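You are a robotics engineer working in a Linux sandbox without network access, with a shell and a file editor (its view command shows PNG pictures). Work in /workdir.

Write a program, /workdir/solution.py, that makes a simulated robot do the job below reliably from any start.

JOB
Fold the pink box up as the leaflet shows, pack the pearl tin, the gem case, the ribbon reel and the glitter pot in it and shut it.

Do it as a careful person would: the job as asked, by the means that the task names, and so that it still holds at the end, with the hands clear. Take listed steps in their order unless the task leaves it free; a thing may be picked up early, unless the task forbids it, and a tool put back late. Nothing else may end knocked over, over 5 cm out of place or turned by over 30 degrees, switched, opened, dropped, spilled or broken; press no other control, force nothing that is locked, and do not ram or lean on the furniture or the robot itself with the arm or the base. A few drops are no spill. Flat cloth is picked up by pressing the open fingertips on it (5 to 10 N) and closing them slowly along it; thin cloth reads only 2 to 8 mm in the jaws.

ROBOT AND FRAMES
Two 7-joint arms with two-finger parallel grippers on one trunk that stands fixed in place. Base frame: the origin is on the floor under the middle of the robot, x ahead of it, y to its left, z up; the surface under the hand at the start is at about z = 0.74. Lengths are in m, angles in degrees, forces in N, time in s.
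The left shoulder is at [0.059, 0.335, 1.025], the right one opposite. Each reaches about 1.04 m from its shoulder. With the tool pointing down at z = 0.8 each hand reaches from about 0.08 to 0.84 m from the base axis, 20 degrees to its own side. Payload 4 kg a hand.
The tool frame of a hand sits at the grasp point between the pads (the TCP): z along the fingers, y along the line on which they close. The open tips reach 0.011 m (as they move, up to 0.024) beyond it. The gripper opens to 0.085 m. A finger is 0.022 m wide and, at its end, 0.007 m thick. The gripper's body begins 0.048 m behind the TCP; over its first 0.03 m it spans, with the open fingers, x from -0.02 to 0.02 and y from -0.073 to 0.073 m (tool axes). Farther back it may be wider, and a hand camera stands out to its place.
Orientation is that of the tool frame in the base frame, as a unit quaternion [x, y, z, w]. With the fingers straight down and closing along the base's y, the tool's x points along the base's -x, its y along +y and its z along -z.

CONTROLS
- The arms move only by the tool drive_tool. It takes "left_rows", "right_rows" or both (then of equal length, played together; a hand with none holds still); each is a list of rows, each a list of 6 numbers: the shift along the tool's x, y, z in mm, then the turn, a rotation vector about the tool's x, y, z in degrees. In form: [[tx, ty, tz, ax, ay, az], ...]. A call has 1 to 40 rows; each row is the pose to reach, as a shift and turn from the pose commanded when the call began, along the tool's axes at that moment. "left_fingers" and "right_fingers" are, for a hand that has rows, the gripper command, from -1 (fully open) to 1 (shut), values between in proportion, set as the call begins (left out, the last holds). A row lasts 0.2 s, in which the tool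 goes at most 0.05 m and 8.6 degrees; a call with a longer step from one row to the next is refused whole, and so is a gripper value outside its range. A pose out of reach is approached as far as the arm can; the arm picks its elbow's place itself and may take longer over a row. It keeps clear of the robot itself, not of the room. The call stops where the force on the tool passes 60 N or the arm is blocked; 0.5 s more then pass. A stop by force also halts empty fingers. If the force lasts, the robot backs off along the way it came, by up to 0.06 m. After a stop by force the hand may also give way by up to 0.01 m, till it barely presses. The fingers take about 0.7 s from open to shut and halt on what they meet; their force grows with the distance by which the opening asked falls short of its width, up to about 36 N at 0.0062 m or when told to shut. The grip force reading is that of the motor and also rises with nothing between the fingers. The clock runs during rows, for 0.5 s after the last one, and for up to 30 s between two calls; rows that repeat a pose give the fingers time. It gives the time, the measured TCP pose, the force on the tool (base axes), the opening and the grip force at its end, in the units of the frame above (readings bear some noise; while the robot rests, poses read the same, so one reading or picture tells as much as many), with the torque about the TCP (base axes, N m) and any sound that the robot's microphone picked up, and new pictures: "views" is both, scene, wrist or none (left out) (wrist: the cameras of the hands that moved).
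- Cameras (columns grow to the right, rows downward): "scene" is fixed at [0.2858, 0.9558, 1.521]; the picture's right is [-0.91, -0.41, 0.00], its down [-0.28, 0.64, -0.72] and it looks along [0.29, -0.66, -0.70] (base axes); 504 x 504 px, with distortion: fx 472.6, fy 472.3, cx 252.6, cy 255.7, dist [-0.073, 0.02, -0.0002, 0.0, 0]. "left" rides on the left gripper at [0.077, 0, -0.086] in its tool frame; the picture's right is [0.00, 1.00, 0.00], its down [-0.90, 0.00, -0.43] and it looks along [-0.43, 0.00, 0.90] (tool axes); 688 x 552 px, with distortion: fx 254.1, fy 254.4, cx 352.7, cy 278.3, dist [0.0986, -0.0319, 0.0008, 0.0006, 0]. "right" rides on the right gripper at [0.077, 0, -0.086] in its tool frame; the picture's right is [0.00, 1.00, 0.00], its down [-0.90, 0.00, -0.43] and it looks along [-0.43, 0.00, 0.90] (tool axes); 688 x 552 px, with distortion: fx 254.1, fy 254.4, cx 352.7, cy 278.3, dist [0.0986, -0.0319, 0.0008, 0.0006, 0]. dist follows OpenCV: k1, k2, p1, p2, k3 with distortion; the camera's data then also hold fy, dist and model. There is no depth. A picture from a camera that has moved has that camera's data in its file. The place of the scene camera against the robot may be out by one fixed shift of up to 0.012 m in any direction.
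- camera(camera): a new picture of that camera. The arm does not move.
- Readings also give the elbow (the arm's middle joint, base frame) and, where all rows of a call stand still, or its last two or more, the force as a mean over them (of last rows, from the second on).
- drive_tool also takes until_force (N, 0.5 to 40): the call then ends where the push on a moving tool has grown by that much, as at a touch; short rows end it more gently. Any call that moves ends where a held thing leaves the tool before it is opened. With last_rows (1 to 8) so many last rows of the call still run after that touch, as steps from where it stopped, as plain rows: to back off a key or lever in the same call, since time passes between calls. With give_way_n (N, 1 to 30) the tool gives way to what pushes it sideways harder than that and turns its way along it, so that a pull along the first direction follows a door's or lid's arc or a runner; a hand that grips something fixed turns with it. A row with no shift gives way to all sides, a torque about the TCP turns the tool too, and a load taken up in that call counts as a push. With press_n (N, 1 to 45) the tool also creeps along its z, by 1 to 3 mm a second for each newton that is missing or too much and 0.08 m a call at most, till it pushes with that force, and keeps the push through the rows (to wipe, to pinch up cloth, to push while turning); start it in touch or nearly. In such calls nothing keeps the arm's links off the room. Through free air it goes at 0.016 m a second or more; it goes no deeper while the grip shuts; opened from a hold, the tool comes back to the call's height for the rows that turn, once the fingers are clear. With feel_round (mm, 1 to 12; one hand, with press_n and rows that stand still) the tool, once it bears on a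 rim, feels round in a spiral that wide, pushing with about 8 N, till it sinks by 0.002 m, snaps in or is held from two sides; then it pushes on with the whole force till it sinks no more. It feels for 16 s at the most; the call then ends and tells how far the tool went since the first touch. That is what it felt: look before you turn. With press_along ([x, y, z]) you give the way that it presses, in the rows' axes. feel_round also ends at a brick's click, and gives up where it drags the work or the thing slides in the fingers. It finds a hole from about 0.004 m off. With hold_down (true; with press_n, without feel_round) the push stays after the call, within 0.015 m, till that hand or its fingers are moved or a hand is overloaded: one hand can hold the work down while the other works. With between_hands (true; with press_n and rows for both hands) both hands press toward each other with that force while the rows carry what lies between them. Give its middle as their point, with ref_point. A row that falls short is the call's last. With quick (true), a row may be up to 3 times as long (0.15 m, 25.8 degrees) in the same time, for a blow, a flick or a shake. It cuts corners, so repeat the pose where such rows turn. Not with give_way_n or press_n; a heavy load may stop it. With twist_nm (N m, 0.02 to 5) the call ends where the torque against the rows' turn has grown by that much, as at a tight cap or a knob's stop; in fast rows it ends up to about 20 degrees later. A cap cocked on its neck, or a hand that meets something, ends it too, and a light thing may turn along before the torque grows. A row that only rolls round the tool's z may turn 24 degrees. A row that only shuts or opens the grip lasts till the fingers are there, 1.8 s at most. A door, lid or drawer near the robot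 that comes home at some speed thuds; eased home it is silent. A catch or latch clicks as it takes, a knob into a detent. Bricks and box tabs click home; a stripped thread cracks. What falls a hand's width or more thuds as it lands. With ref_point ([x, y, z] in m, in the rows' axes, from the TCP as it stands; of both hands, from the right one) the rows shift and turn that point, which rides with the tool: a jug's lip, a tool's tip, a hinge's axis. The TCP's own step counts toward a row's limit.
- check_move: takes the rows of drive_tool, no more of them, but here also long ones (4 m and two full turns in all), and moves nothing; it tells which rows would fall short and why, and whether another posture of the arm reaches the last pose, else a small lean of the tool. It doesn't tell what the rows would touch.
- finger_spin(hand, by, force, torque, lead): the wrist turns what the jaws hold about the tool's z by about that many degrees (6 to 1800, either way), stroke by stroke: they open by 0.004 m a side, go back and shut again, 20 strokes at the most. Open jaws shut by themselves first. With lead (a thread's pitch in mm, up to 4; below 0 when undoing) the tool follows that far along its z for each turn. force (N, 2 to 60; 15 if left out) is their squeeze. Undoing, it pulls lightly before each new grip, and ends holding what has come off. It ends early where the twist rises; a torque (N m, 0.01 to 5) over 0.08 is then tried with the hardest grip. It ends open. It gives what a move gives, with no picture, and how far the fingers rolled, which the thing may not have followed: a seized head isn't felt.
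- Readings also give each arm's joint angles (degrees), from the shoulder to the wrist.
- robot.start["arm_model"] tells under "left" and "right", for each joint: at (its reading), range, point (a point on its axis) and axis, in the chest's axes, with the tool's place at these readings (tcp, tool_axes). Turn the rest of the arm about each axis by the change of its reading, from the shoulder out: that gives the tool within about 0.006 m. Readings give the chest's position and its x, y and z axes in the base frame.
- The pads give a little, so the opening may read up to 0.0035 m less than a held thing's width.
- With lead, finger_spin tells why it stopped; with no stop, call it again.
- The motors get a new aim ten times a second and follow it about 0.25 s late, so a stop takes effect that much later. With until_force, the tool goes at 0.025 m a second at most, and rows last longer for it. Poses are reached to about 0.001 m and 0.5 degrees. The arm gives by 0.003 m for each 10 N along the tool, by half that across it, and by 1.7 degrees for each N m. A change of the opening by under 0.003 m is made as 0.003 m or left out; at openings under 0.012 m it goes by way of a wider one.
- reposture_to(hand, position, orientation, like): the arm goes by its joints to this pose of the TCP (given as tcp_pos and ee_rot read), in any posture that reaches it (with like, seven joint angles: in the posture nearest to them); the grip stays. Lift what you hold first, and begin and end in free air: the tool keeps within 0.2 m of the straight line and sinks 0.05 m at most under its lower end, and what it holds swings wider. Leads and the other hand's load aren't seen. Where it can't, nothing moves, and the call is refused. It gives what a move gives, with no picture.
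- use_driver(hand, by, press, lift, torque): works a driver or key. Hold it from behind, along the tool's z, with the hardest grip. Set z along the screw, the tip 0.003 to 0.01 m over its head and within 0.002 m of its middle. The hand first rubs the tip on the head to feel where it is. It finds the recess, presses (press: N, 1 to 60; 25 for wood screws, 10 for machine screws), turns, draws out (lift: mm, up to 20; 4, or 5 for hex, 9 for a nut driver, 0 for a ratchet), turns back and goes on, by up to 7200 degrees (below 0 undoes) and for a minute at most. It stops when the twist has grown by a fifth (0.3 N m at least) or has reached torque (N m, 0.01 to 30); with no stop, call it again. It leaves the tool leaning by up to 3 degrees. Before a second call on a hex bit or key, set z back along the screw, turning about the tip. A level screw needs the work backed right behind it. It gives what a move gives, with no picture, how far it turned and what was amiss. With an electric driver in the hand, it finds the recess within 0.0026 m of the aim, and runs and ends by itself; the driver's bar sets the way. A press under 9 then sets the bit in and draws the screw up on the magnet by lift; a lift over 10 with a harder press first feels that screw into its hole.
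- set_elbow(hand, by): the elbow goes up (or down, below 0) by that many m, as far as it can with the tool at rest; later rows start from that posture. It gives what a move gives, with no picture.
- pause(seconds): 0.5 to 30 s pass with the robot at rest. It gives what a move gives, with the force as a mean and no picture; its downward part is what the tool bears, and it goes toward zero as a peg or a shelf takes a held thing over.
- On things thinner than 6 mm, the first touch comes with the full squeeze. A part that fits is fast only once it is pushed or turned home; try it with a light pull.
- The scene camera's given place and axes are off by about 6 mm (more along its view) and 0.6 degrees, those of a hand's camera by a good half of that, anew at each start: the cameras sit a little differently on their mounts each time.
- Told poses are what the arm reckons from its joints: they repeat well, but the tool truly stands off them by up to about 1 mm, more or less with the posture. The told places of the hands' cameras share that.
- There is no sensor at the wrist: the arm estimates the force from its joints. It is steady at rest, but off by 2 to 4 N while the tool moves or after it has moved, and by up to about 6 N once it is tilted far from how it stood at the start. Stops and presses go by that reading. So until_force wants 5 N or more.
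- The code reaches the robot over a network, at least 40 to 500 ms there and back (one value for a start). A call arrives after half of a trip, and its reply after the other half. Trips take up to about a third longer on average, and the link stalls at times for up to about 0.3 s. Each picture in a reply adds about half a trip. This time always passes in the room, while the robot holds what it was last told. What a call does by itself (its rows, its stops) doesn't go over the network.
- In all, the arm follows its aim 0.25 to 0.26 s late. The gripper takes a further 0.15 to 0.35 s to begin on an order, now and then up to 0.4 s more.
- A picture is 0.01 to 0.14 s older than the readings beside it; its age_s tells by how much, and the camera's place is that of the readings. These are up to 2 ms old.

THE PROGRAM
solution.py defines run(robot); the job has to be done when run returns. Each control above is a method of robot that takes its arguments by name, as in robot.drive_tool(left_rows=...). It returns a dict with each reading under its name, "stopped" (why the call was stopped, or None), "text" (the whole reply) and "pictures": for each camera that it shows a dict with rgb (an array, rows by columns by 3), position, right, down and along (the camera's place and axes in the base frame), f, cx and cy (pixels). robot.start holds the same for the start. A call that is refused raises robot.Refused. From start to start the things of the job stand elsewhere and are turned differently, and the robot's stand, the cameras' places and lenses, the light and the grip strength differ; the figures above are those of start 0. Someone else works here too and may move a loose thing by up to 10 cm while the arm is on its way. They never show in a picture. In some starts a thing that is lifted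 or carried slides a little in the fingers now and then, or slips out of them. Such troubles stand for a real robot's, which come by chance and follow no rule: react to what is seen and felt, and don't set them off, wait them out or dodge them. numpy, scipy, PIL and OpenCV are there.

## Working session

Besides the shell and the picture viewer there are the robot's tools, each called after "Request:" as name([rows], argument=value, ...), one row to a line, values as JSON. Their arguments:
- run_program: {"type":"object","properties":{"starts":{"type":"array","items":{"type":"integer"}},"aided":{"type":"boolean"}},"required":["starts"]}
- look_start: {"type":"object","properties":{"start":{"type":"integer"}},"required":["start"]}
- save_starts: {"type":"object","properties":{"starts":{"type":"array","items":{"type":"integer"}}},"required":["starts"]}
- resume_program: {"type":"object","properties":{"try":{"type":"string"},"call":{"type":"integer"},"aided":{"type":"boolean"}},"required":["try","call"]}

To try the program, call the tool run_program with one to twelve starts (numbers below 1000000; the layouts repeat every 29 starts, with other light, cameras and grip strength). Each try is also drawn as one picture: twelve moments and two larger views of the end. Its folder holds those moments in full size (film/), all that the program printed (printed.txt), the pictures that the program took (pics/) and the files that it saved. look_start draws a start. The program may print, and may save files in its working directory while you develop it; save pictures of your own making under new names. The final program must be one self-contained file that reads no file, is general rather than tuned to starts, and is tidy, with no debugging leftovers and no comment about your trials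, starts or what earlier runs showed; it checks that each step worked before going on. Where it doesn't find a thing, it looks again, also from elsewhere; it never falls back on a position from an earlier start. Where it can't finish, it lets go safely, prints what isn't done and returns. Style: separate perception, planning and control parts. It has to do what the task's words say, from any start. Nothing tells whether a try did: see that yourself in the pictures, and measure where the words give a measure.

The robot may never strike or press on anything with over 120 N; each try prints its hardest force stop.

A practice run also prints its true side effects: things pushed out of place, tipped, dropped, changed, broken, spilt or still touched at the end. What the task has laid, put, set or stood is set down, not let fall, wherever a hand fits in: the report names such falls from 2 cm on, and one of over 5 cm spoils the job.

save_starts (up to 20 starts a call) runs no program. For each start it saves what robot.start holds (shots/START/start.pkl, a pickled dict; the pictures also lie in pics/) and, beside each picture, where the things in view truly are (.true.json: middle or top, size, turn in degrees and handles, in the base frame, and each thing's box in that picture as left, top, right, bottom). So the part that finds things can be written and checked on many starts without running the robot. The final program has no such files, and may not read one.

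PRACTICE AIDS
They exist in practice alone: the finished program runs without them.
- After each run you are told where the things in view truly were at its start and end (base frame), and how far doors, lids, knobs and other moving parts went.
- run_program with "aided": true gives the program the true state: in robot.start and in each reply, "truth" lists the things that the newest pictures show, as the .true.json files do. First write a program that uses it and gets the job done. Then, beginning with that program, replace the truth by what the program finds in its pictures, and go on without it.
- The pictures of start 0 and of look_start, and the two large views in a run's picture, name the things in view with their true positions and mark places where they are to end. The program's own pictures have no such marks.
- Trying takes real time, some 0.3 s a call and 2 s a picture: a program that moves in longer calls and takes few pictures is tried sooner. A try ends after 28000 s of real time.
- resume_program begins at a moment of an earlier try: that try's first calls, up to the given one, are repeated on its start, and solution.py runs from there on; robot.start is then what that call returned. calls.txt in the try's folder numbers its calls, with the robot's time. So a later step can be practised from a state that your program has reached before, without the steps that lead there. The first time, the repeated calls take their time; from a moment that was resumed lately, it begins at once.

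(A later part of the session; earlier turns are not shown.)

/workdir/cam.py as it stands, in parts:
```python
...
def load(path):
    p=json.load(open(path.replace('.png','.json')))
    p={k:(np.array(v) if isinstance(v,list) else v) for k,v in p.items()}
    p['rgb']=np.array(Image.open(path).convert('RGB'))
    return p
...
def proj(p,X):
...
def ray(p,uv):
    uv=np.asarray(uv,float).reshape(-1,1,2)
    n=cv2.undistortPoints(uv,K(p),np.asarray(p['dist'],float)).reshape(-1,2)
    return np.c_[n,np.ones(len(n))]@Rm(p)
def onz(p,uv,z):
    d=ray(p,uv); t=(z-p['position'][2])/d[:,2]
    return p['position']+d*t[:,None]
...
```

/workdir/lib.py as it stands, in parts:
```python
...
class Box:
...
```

Request:
run_program(starts=[25,7,16,2], aided=true)

```text
start 25: the program ran to its end; ended at 86 s after 40 calls; force stops 0; side effects: none; picture: runs/057_start25/film.png
truly, at the start (base frame, m): pink box middle [0.46, 0.168, 0.741], turned 53.0 degrees; pearl tin middle [0.42, -0.123, 0.754], turned -12.0 degrees; pink box inside top [0.459, 0.169, 0.743], turned 53.0 degrees; gem case middle [0.502, -0.14, 0.754], turned -12.0 degrees; ribbon reel middle [0.403, -0.205, 0.754], turned -12.0 degrees; glitter pot middle [0.485, -0.222, 0.754], turned -12.0 degrees; pink box right side middle [0.526, 0.257, 0.741], turned to 0.0 degrees (shut 90.0, open 0.0); pink box front wall middle [0.537, 0.111, 0.741], turned to -0.0 degrees (shut 90.0, open 0.0); pink box right front ear middle [0.604, 0.198, 0.741], turned to -0.0 degrees (shut 90.0, open 0.0); pink box wall top middle [0.558, 0.095, 0.741], turned to -0.0 degrees (shut 90.0, open 0.0); pink box back wall middle [0.383, 0.226, 0.741], turned to -0.0 degrees (shut 90.0, open 0.0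); pink box right back ear middle [0.45, 0.314, 0.741], turned to 0.0 degrees (shut 90.0, open 0.0); pink box inner wall middle [0.58, 0.078, 0.741], turned to 0.0 degrees (shut 90.0, open 0.0); pink box left side middle [0.394, 0.08, 0.741], turned to 0.0 degrees (shut 90.0, open 0.0); pink box left front ear middle [0.472, 0.022, 0.741], turned to -0.0 degrees (shut 90.0, open 0.0); pink box left back ear middle [0.317, 0.137, 0.741], turned to 0.0 degrees (shut 90.0, open 0.0)
truly, at the end (base frame, m): pink box middle [0.459, 0.171, 0.741], turned 55.0 degrees; pearl tin middle [0.42, -0.123, 0.754], turned -12.0 degrees; pink box inside top [0.458, 0.172, 0.743], turned 55.0 degrees; gem case middle [0.502, -0.14, 0.754], turned -12.0 degrees; ribbon reel middle [0.403, -0.205, 0.754], turned -12.0 degrees; glitter pot middle [0.485, -0.222, 0.754], turned -12.0 degrees; pink box left side middle [0.395, 0.08, 0.742], turned to 0.3 degrees (shut 90.0, open 0.0); pink box right back ear middle [0.445, 0.316, 0.742], turned to 0.8 degrees (shut 90.0, open 0.0); pink box back wall middle [0.381, 0.226, 0.742], turned to 0.0 degrees (shut 90.0, open 0.0); pink box right side middle [0.523, 0.261, 0.742], turned to 0.3 degrees (shut 90.0, open 0.0); pink box left back ear middle [0.317, 0.136, 0.742], turned to 0.3 degrees (shut 90.0, open 0.0); pink box left front ear middle [0.475, 0.024, 0.742], turned to 0.1 degrees (shut 90.0, open 0.0); pink box front wall middle [0.537, 0.115, 0.742], turned to 0.0 degrees (shut 90.0, open 0.0); pink box right lid wing middle [0.362, 0.362, 0.742], turned to 0.1 degrees (shut 90.0, open 0.0); pink box lid middle [0.307, 0.278, 0.742], turned to -0.0 degrees (shut 90.0, open 0.0); pink box wall top middle [0.559, 0.099, 0.742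], turned to 0.0 degrees (shut 90.0, open 0.0)
truly, parts that move: pink box right side turns from 90 (shut) to 0 (open) degrees: 0 at the start, 0 to 0.3 on the way, 0.3 at the end; pink box front wall turns from 90 (shut) to 0 (open) degrees: -0 at the start, -0 to -0 on the way, 0 at the end; pink box right front ear turns from 90 (shut) to 0 (open) degrees: -0 at the start, -0 to 0.1 on the way, 0.1 at the end; pink box wall top turns from 90 (shut) to 0 (open) degrees: -0 at the start, -0 to -0 on the way, 0 at the end; pink box back wall turns from 90 (shut) to 0 (open) degrees: -0 at the start, -0 to 0.1 on the way, 0 at the end; pink box right back ear turns from 90 (shut) to 0 (open) degrees: 0 at the start, 0 to 0.8 on the way, 0.8 at the end; pink box inner wall turns from 90 (shut) to 0 (open) degrees: 0 at the start, 0 to 0 on the way, 0 at the end; pink box left side turns from 90 (shut) to 0 (open) degrees: 0 at the start, 0 to 0.3 on the way, 0.3 at the end
SHORT ['right hand out of reach, approached as far as the arm can: row 14 (row 14: joint 6 at its end (1 is at the shoulder); short by 0.015 m and 0.0 degrees)']
SHORT ['right hand out of reach, approached as far as the arm can: row 11 (row 11: joint 4, 6 at its end (1 is at the shoulder); short by 0.01 m and 8.0 degrees)']
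sw -1.4 12.1
one 2N want (array([ 4., 17.]), -25) got [0. 0.] -0.3
STOPPED stopped in row 3 (left hand): the held thing left the tool; the commanded pose is now the measured one
one 6N want (array([  4., -17.]), 25) got [ 0. -0.] 0.2
one 2N want (array([-30.,   0.]), 0) got [-18.   2.] 0.2
STOPPED stopped in row 2 (left hand): the held thing left the tool; the commanded pose is now the measured one
one 5N want (array([30.,  0.]), 0) got [18. -3.] 0.5
two (np.float64(2.1), np.float64(2.2)) want (array([ 4., 17.]), -25) got [-5.  4.] -3.4
two (np.float64(4.699999999999999), np.float64(4.099999999999999)) want (array([  4., -17.]), 25) got [ 6. -3.] 4.2
time 85.6

start 7: the program ran to its end; ended at 71 s after 40 calls; force stops 0; side effects: none; picture: runs/057_start7/film.png
truly, at the start (base frame, m): pink box middle [0.381, 0.155, 0.741], turned -78.0 degrees; pearl tin middle [0.496, -0.22, 0.754], turned 160.0 degrees; pink box inside top [0.383, 0.156, 0.743], turned -78.0 degrees; gem case middle [0.417, -0.191, 0.754], turned 160.0 degrees; ribbon reel middle [0.525, -0.141, 0.754], turned 160.0 degrees; glitter pot middle [0.446, -0.112, 0.754], turned 160.0 degrees; pink box back wall middle [0.475, 0.176, 0.741], turned to -0.0 degrees (shut 90.0, open 0.0); pink box right lid wing middle [0.588, 0.098, 0.741], turned to 0.0 degrees (shut 90.0, open 0.0); pink box right back ear middle [0.498, 0.068, 0.741], turned to 0.0 degrees (shut 90.0, open 0.0); pink box lid middle [0.563, 0.196, 0.741], turned to 0.0 degrees (shut 90.0, open 0.0); pink box lid flap middle [0.647, 0.214, 0.741], turned to 0.0 degrees (shut 90.0, open 0.0); pink box right side middle [0.405, 0.047, 0.741], turned to 0.0 degrees (shut 90.0, open 0.0); supplies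 tray middle [0.471, -0.166, 0.745], turned 160.0 degrees; pink box left lid wing middle [0.545, 0.294, 0.741], turned to 0.0 degrees (shut 90.0, open 0.0); pink box left back ear middle [0.45, 0.284, 0.741], turned to 0.0 degrees (shut 90.0, open 0.0); pink box left side middle [0.357, 0.264, 0.741], turned to 0.0 degrees (shut 90.0, open 0.0)
truly, at the end (base frame, m): pink box middle [0.394, 0.156, 0.741], turned -77.0 degrees; pearl tin middle [0.496, -0.22, 0.754], turned 160.0 degrees; pink box inside top [0.396, 0.156, 0.743], turned -77.0 degrees; gem case middle [0.417, -0.191, 0.754], turned 160.0 degrees; ribbon reel middle [0.525, -0.141, 0.754], turned 160.0 degrees; glitter pot middle [0.446, -0.112, 0.754], turned 160.0 degrees; pink box left side middle [0.369, 0.264, 0.742], turned to 0.4 degrees (shut 90.0, open 0.0); pink box right back ear middle [0.512, 0.07, 0.742], turned to 0.5 degrees (shut 90.0, open 0.0); pink box back wall middle [0.487, 0.178, 0.742], turned to 0.1 degrees (shut 90.0, open 0.0); pink box right side middle [0.419, 0.048, 0.742], turned to 0.8 degrees (shut 90.0, open 0.0); pink box left back ear middle [0.462, 0.285, 0.742], turned to 0.5 degrees (shut 90.0, open 0.0); pink box left front ear middle [0.274, 0.241, 0.742], turned to 0.2 degrees (shut 90.0, open 0.0); pink box front wall middle [0.301, 0.134, 0.742], turned to 0.1 degrees (shut 90.0, open 0.0); pink box right lid wing middle [0.601, 0.101, 0.742], turned to 0.1 degrees (shut 90.0, open 0.0); pink box lid middle [0.575, 0.198, 0.742], turned to -0.1 degrees (shut 90.0, open 0.0); pink box wall top middle [0.274, 0.128, 0.742], turned to 0.0 degrees (shut 90.0, open 0.0)
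truly, parts that move: pink box back wall turns from 90 (shut) to 0 (open) degrees: -0 at the start, -0 to 0.1 on the way, 0.1 at the end; pink box right lid wing turns from 90 (shut) to 0 (open) degrees: 0 at the start, 0 to 0.1 on the way, 0.1 at the end; pink box right back ear turns from 90 (shut) to 0 (open) degrees: 0 at the start, 0 to 0.5 on the way, 0.5 at the end; pink box lid turns from 90 (shut) to 0 (open) degrees: 0 at the start, -0.1 to 0.2 on the way, -0.1 at the end; pink box lid flap turns from 90 (shut) to 0 (open) degrees: 0 at the start, 0 to 0 on the way, 0 at the end; pink box right side turns from 90 (shut) to 0 (open) degrees: 0 at the start, 0 to 0.8 on the way, 0.8 at the end; pink box left lid wing turns from 90 (shut) to 0 (open) degrees: 0 at the start, 0 to 0 on the way, 0 at the end; pink box left back ear turns from 90 (shut) to 0 (open) degrees: 0 at the start, 0 to 0.5 on the way, 0.5 at the end
sw -3.9 8.5
one 8N want (array([ 4., 17.]), -25) got [ 0. -0.] -0.1
STOPPED stopped in row 3 (left hand): the held thing left the tool; the commanded pose is now the measured one
one 10N want (array([  4., -17.]), 25) got [-1.  1.] 0.1
one 7N want (array([-30.,   0.]), 0) got [-13.  -1.] -0.0
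STOPPED stopped in row 3 (left hand): the held thing left the tool; the commanded pose is now the measured one
one 10N want (array([30.,  0.]), 0) got [20.  0.] -0.2
two (np.float64(3.400000000000001), np.float64(1.2000000000000002)) want (array([ 4., 17.]), -25) got [5. 2.] -4.7
two (np.float64(6.5), np.float64(4.1)) want (array([  4., -17.]), 25) got [ 1. -4.] 5.5
time 70.6

start 16: the program crashed; ended at 23 s after 10 calls; force stops 0; side effects: none; picture: runs/057_start16/film.png
truly, at the start (base frame, m): pink box middle [0.494, 0.212, 0.741], turned 30.0 degrees; pearl tin middle [0.41, -0.104, 0.754], turned 10.0 degrees; pink box inside top [0.493, 0.214, 0.743], turned 30.0 degrees; gem case middle [0.493, -0.09, 0.754], turned 10.0 degrees; ribbon reel middle [0.424, -0.187, 0.754], turned 10.0 degrees; glitter pot middle [0.507, -0.173, 0.754], turned 10.0 degrees; pink box back wall middle [0.446, 0.295, 0.741], turned to -0.0 degrees (shut 90.0, open 0.0); supplies tray middle [0.459, -0.138, 0.745], turned 10.0 degrees; pink box right side middle [0.59, 0.268, 0.741], turned to 0.0 degrees (shut 90.0, open 0.0); pink box front wall middle [0.542, 0.129, 0.741], turned to -0.0 degrees (shut 90.0, open 0.0); pink box left side middle [0.398, 0.157, 0.741], turned to 0.0 degrees (shut 90.0, open 0.0); pink box right back ear middle [0.542, 0.35, 0.741], turned to 0.0 degrees (shut 90.0, open 0.0); pink box wall top middle [0.555, 0.106, 0.741], turned to -0.0 degrees (shut 90.0, open 0.0); pink box left back ear middle [0.351, 0.24, 0.741], turned to 0.0 degrees (shut 90.0, open 0.0); pink box right front ear middle [0.638, 0.183, 0.741], turned to -0.0 degrees (shut 90.0, open 0.0); pink box left front ear middle [0.447, 0.073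, 0.741], turned to -0.0 degrees (shut 90.0, open 0.0)
truly, at the end (base frame, m): pink box middle [0.494, 0.212, 0.741], turned 30.0 degrees; pearl tin middle [0.41, -0.104, 0.754], turned 10.0 degrees; pink box inside top [0.493, 0.214, 0.743], turned 30.0 degrees; gem case middle [0.493, -0.09, 0.754], turned 10.0 degrees; ribbon reel middle [0.424, -0.187, 0.754], turned 10.0 degrees; glitter pot middle [0.507, -0.173, 0.754], turned 10.0 degrees; pink box lid flap middle [0.358, 0.448, 0.741], turned to 0.0 degrees (shut 90.0, open 0.0); pink box lid middle [0.401, 0.374, 0.741], turned to 0.0 degrees (shut 90.0, open 0.0); pink box left side middle [0.398, 0.157, 0.741], turned to 0.0 degrees (shut 90.0, open 0.0); pink box right lid wing middle [0.486, 0.426, 0.741], turned to 0.0 degrees (shut 90.0, open 0.0); pink box left front ear middle [0.447, 0.073, 0.741], turned to -0.0 degrees (shut 90.0, open 0.0); pink box left lid wing middle [0.313, 0.327, 0.741], turned to 0.0 degrees (shut 90.0, open 0.0); pink box front wall middle [0.542, 0.129, 0.741], turned to -0.0 degrees (shut 90.0, open 0.0); pink box left back ear middle [0.351, 0.24, 0.741], turned to 0.0 degrees (shut 90.0, open 0.0); pink box back wall middle [0.446, 0.295, 0.741], turned to -0.0 degrees (shut 90.0, open 0.0); pink box wall top middle [0.555, 0.106, 0.741], turned to -0.0 degrees (shut 90.0, open 0.0)
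truly, parts that move: pink box back wall turns from 90 (shut) to 0 (open) degrees: -0 at the start, -0 to -0 on the way, -0 at the end; pink box right side turns from 90 (shut) to 0 (open) degrees: 0 at the start, 0 to 0 on the way, 0 at the end; pink box front wall turns from 90 (shut) to 0 (open) degrees: -0 at the start, -0 to -0 on the way, -0 at the end; pink box left side turns from 90 (shut) to 0 (open) degrees: 0 at the start, 0 to 0 on the way, 0 at the end; pink box right back ear turns from 90 (shut) to 0 (open) degrees: 0 at the start, 0 to 0 on the way, 0 at the end; pink box wall top turns from 90 (shut) to 0 (open) degrees: -0 at the start, -0 to -0 on the way, -0 at the end; pink box left back ear turns from 90 (shut) to 0 (open) degrees: 0 at the start, 0 to 0 on the way, 0 at the end; pink box right front ear turns from 90 (shut) to 0 (open) degrees: -0 at the start, -0 to -0 on the way, -0 at the end
SHORT ['right hand out of reach, approached as far as the arm can: row 14 (row 14: joint 6 at its end (1 is at the shoulder); short by 0.02 m and 0.0 degrees)']
SHORT ['right hand out of reach, approached as far as the arm can: row 1 (row 1: joint 6 at its end (1 is at the shoulder); short by 0.006 m and 4.0 degrees)']
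SHORT ['right hand out of reach, approached as far as the arm can: row 1 (row 1: joint 6 at its end (1 is at the shoulder); short by 0.003 m and 6.0 degrees)']
Traceback (most recent call last):
  File "solution.py", line 20, in run
    b.go(**{h:at(*c[:2],z,tool(a))},views='wrist')
    ~~~~^^^^^^^^^^^^^^^^^^^^^^^^^^^^^^^^^^^^^^^^^^
  File "/workdir/lib.py", line 54, in go
    r=s.r.drive_tool(**a); s.note(r)
Refused: the rows must be a list of 1 to 40 entries

start 2: the program crashed; ended at 27 s after 10 calls; force stops 0; side effects: none; picture: runs/057_start2/film.png
truly, at the start (base frame, m): pink box middle [0.565, 0.209, 0.742], turned -128.0 degrees; pearl tin middle [0.546, -0.024, 0.754], turned -68.0 degrees; pink box inside top [0.566, 0.208, 0.743], turned -128.0 degrees; gem case middle [0.578, -0.102, 0.754], turned -68.0 degrees; ribbon reel middle [0.468, -0.056, 0.754], turned -68.0 degrees; glitter pot middle [0.5, -0.134, 0.754], turned -68.0 degrees; pink box front wall middle [0.49, 0.268, 0.742], turned to -0.0 degrees (shut 90.0, open 0.0); pink box wall top middle [0.469, 0.285, 0.741], turned to 0.0 degrees (shut 90.0, open 0.0); pink box inner wall middle [0.447, 0.302, 0.741], turned to 0.0 degrees (shut 90.0, open 0.0); pink box right front ear middle [0.42, 0.183, 0.742], turned to -0.0 degrees (shut 90.0, open 0.0); pink box right side middle [0.496, 0.122, 0.742], turned to -0.0 degrees (shut 90.0, open 0.0); pink box left front ear middle [0.557, 0.356, 0.742], turned to -0.0 degrees (shut 90.0, open 0.0); pink box left side middle [0.634, 0.295, 0.742], turned to -0.0 degrees (shut 90.0, open 0.0); pink box back wall middle [0.64, 0.149, 0.742], turned to 0.0 degrees (shut 90.0, open 0.0); pink box right back ear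 middle [0.571, 0.063, 0.741], turned to 0.0 degrees (shut 90.0, open 0.0); supplies tray middle [0.523, -0.079, 0.745], turned -68.0 degrees
truly, at the end (base frame, m): pink box middle [0.565, 0.209, 0.742], turned -128.0 degrees; pearl tin middle [0.546, -0.024, 0.754], turned -68.0 degrees; pink box inside top [0.566, 0.208, 0.743], turned -128.0 degrees; gem case middle [0.578, -0.102, 0.754], turned -68.0 degrees; ribbon reel middle [0.468, -0.056, 0.754], turned -68.0 degrees; glitter pot middle [0.5, -0.134, 0.754], turned -68.0 degrees; pink box right side middle [0.496, 0.122, 0.742], turned to -0.0 degrees (shut 90.0, open 0.0); pink box right back ear middle [0.571, 0.063, 0.741], turned to 0.0 degrees (shut 90.0, open 0.0); pink box back wall middle [0.64, 0.149, 0.742], turned to 0.0 degrees (shut 90.0, open 0.0); pink box right front ear middle [0.42, 0.183, 0.742], turned to -0.0 degrees (shut 90.0, open 0.0); pink box right lid wing middle [0.651, 0.013, 0.742], turned to 0.0 degrees (shut 90.0, open 0.0); pink box front wall middle [0.49, 0.268, 0.742], turned to -0.0 degrees (shut 90.0, open 0.0); supplies tray middle [0.523, -0.079, 0.745], turned -68.0 degrees; pink box lid middle [0.711, 0.093, 0.742], turned to -0.0 degrees (shut 90.0, open 0.0); pink box wall top middle [0.469, 0.285, 0.741], turned to 0.0 degrees (shut 90.0, open 0.0); pink box inner wall middle [0.447, 0.302, 0.741], turned to 0.0 degrees (shut 90.0, open 0.0)
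truly, parts that move: pink box front wall turns from 90 (shut) to 0 (open) degrees: -0 at the start, -0 to -0 on the way, -0 at the end; pink box wall top turns from 90 (shut) to 0 (open) degrees: 0 at the start, 0 to 0 on the way, 0 at the end; pink box inner wall turns from 90 (shut) to 0 (open) degrees: 0 at the start, 0 to 0 on the way, 0 at the end; pink box right front ear turns from 90 (shut) to 0 (open) degrees: -0 at the start, -0 to -0 on the way, -0 at the end; pink box right side turns from 90 (shut) to 0 (open) degrees: -0 at the start, -0 to -0 on the way, -0 at the end; pink box left front ear turns from 90 (shut) to 0 (open) degrees: -0 at the start, -0 to -0 on the way, -0 at the end; pink box left side turns from 90 (shut) to 0 (open) degrees: -0 at the start, -0 to -0 on the way, -0 at the end; pink box back wall turns from 90 (shut) to 0 (open) degrees: 0 at the start, 0 to 0 on the way, 0 at the end
SHORT ['right hand out of reach, approached as far as the arm can: row 13 (row 13: joint 6 at its end (1 is at the shoulder); short by 0.005 m and 0.0 degrees)']
SHORT ['right hand out of reach, approached as far as the arm can: row 2 (row 2: joint 4, 6 at its end (1 is at the shoulder); short by 0.008 m and 6.0 degrees)']
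SHORT ['right hand out of reach, approached as far as the arm can: row 1 (row 1: joint 4, 6 at its end (1 is at the shoulder); short by 0.003 m and 6.0 degrees)']
Traceback (most recent call last):
  File "solution.py", line 20, in run
    b.go(**{h:at(*c[:2],z,tool(a))},views='wrist')
    ~~~~^^^^^^^^^^^^^^^^^^^^^^^^^^^^^^^^^^^^^^^^^^
  File "/workdir/lib.py", line 54, in go
    r=s.r.drive_tool(**a); s.note(r)
Refused: row 1 steps farther than a row can; nothing moved
```

```bash
cd /workdir; ls -la --time-style=full-iso runs | tail -5
```

```text
drwxr-xr-x  4 agent agent 4096 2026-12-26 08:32:11.390995140 +0000 056_start9
drwxr-xr-x  4 agent agent 4096 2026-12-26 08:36:30.150983519 +0000 057_start16
drwxr-xr-x  4 agent agent 4096 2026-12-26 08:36:35.926983260 +0000 057_start2
drwxr-xr-x  4 agent agent 4096 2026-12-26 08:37:41.134980332 +0000 057_start25
drwxr-xr-x  4 agent agent 4096 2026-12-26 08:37:30.714980799 +0000 057_start7
```

```bash
cd /workdir && ls runs/057_start7/pics | head -40 | tr '\n' ' '; python - <<'E'
from PIL import Image
import numpy as np,glob
f=sorted(glob.glob('runs/057_start7/pics/*.png')); f=[x for x in f if 'scene' not in x][2:12]+[ 'shots/7/pics/000_scene.png','shots/0/pics/000_scene.png']
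ims=[np.array(Image.open(x).convert('RGB').resize((430,345))) for x in f]; print(f)
Image.fromarray(np.vstack([np.hstack(ims[i:i+4]) for i in(0,4,8)])).save('tmp/v.png')
E
```

```text
000_left.json 000_left.png 000_right.json 000_right.png 000_scene.json 000_scene.png 002_left.json 002_left.png 003_left.json 003_left.png 005_left.json 005_left.png 006_left.json 006_left.png 009_right.json 009_right.png 011_right.json 011_right.png 012_right.json 012_right.png 014_right.json 014_right.png 017_left.json 017_left.png 017_right.json 017_right.png 017_scene.json 017_scene.png 023_scene.json 023_scene.png 029_scene.json 029_scene.png 033_scene.json 033_scene.png 038_scene.json 038_scene.png 044_scene.json 044_scene.png 048_scene.json 048_scene.png ['runs/057_start7/pics/002_left.png', 'runs/057_start7/pics/003_left.png', 'runs/057_start7/pics/005_left.png', 'runs/057_start7/pics/006_left.png', 'runs/057_start7/pics/009_right.png', 'runs/057_start7/pics/011_right.png', 'runs/057_start7/pics/012_right.png', 'runs/057_start7/pics/014_right.png', 'runs/057_start7/pics/017_left.png', 'runs/057_start7/pics/017_right.png', 'shots/7/pics/000_scene.png', 'shots/0/pics/000_scene.png']
```

View /workdir/tmp/v.png

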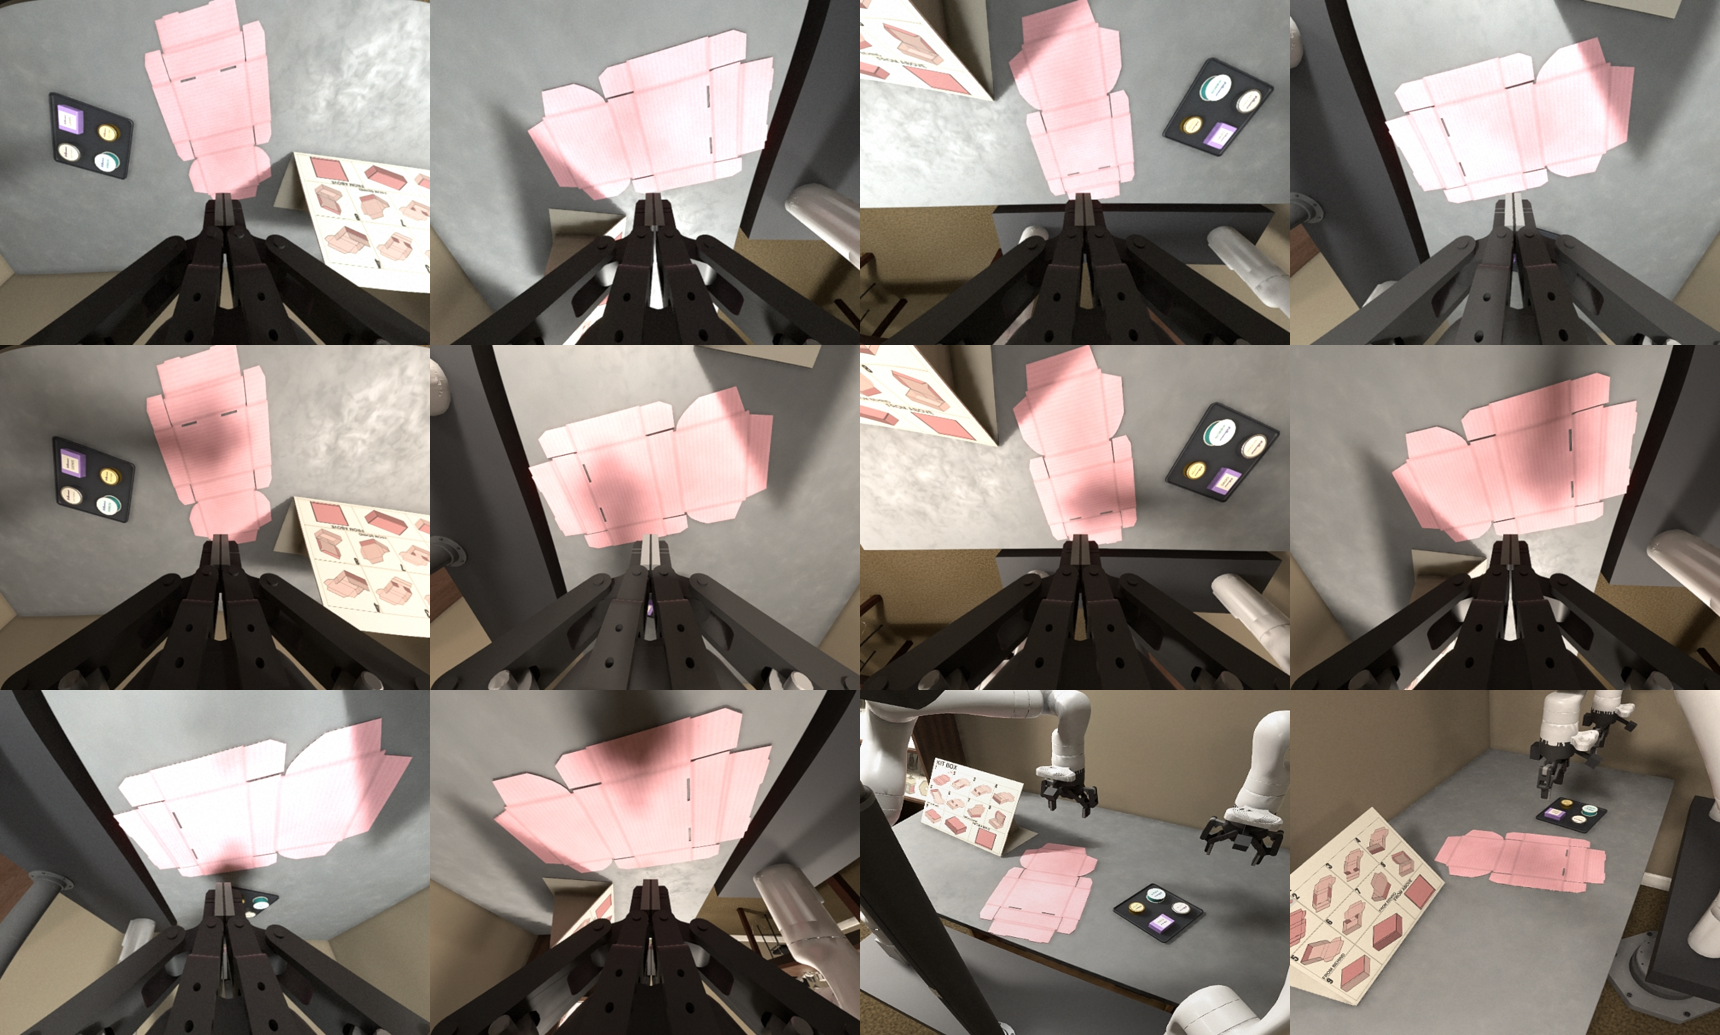

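```bash
cd /workdir && cat > tmp/dev.py <<'E'
import sys,json,pickle,glob,numpy as np,cv2
sys.path.insert(0,'/workdir')
from cam import load
CEN={'':(0,0),' left side':(0,110.75),' right side':(0,-110.75),' back wall':(95.5,0),' lid':(186.1,0),' lid flap':(272.35,0),' front wall':(-95.55,0),' wall top':(-122.9,0)}
def truth(s):
    T={}
    for c in ('scene','left','right'):
        for t in json.load(open(f'/workdir/shots/{s%29}/pics/000_{c}.true.json'))['things']: T[t['name']]=t
    return T
def truepose(T):
    P=[v for k,v in CEN.items() if 'pink box'+k in T]; Q=[T['pink box'+k]['centre'][:2] for k in CEN if 'pink box'+k in T]
    p=np.array(P)@[1,1j]; q=np.array(Q)@[1,1j]*1000
    a=np.angle(np.sum((q-q.mean())*np.conj(p-p.mean()))); c=q.mean()-p.mean()*np.exp(1j*a)
    return np.array([c.real,c.imag,np.degrees(a)])
def shot(s): return pickle.load(open(f'/workdir/shots/{s}/start.pkl','rb'))
def grid(ims,n,path='/workdir/tmp/v.png',size=None):
    ims=[cv2.resize(i if i.ndim==3 else np.dstack([i]*3),size,interpolation=cv2.INTER_AREA) if size else i for i in ims]
    while len(ims)%n: ims.append(ims[0]*0)
    cv2.imwrite(path,np.vstack([np.hstack(ims[i:i+n]) for i in range(0,len(ims),n)])[...,::-1])
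E
python - <<'E'
from tmp.dev import *
from cam import *
from lib import Box
for s in range(0,29,2):
    d=shot(s); x=truepose(truth(s)); B=Box(x[:2]/1000,x[2]); out=[]
    for c in('left','right','scene'):
        p=d['pictures'][c]
        def col(P):
            u=proj(p,np.array([B.P(*q) for q in P])).astype(int); ok=(u[:,0]>0)&(u[:,0]<p['rgb'].shape[1])&(u[:,1]>0)&(u[:,1]<(300 if c!='scene' else 500))
            return np.median(p['rgb'][u[ok,1],u[ok,0]],0).astype(int) if ok.any() else None
        out+=[col([(a,b,3) for a in range(-100,240,20) for b in(-60,0,60)]),col([(a,b,0) for a in range(-100,240,20) for b in(-150,150)])]
    print(s,*out)
# triangulate the easel
import numpy as np
def tri(obs):
    A=0;b=0
    for f,uv in obs:
        p=load(f); d=ray(p,[uv])[0]; d/=np.linalg.norm(d); M=np.eye(3)-np.outer(d,d); A=A+M; b=b+M@p['position']
    return np.linalg.solve(A,b)
from PIL import Image
a=Image.open('shots/7/pics/000_scene.png').crop((40,40,240,220)).resize((800,720),Image.BICUBIC); b=Image.open('shots/7/pics/000_left.png').crop((448,150,688,366)).resize((800,720),Image.BICUBIC)
Image.fromarray(np.hstack([np.array(a.convert('RGB')),np.array(b.convert('RGB'))])).save('tmp/v.png')
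E
```

```text
0 [244 180 182] [158 158 153] [247 183 190] [160 158 156] [226 160 157] [139 134 126]
2 [225 157 158] [139 134 130] [246 176 176] [169 163 158] [245 176 182] [142 137 135]
4 [238 181 179] [146 140 134] [254 237 241] [194 189 187] [219 154 151] [129 120 112]
6 [255 216 201] [193 181 163] [253 201 192] [196 188 172] [237 165 151] [145 134 117]
8 [255 212 213] [157 157 152] [231 171 171] [147 147 141] [241 178 175] [122 121 114]
10 [235 168 168] [153 146 141] [224 162 164] [142 138 135] [211 143 140] [124 112 106]
12 [254 201 203] [144 141 138] [242 194 203] [150 151 153] [245 188 191] [149 143 143]
14 [222 161 153] [124 120 109] [255 222 217] [173 167 156] [248 166 152] [137 125 109]
16 [230 182 180] [147 144 139] [255 226 243] [193 196 204] [244 180 188] [141 139 141]
18 [252 199 193] [171 162 150] [255 236 238] [181 180 173] [234 159 151] [143 123 111]
20 [244 178 171] [171 162 151] [237 191 189] [184 179 170] [253 182 177] [162 155 142]
22 [247 183 182] [157 152 145] [208 155 156] [138 133 130] [188 134 137] [104 101 100]
24 [254 229 231] [161 165 161] [253 224 222] [188 181 173] [254 211 205] [166 155 144]
26 [231 176 177] [155 147 143] [254 198 199] [186 174 167] [217 155 153] [143 132 125]
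28 [246 215 215] [167 165 157] [255 242 232] [219 200 181] [240 189 186] [155 149 143]
```

View /workdir/tmp/v.png

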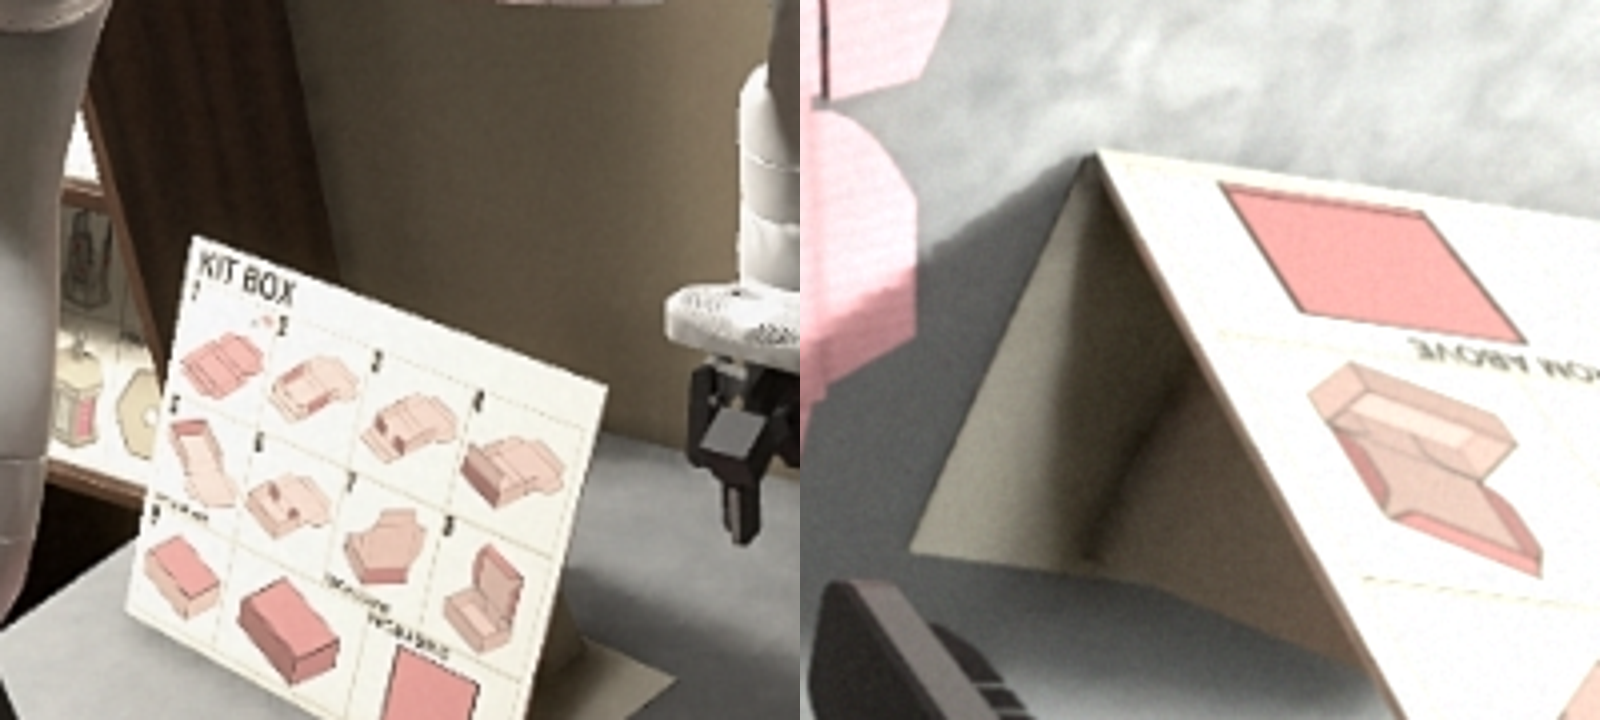

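```bash
cd /workdir && python - <<'E'
from tmp.dev import *
from cam import *
S=load('shots/7/pics/000_scene.png'); L=load('shots/7/pics/000_left.png')
bl=onz(S,[(71,192)],.742)[0]; br=onz(L,[(537,194.5)],.742)[0]; fr=onz(L,[(480.5,315)],.742)[0]; print(bl,br,fr,onz(S,[(208.3,209.5)],.742),np.linalg.norm(bl-br),np.linalg.norm(fr-br))
u=(bl-br)/np.linalg.norm(bl-br); v=np.array([u[1],-u[0],0]); print((fr-br)@u,(fr-br)@v)
for uv,o in(((191.3,135.8),br),((87.8,98.5),bl)):
    d=ray(S,[uv])[0]; t=(o-S['position'])@u/(d@u); X=S['position']+t*d-o; print(X@v,X[2])
ims=[]
for s in range(29):
    d=shot(s); ims.append(np.vstack([cv2.resize(d['pictures']['left']['rgb'],(252,202),interpolation=cv2.INTER_AREA)]))
grid(ims,6)
E
```

```text
[0.58543649 0.83524821 0.742     ] [0.50113424 0.37772129 0.742     ] [0.69254028 0.34706245 0.742     ] [[0.70829639 0.37011508 0.742     ]] 0.46522871743353156 0.1938459102580495
0.0045326416014186 0.19379291030345994
0.13683344174212797 0.29151145829542946
0.15298546534520296 0.2702000124329713
```

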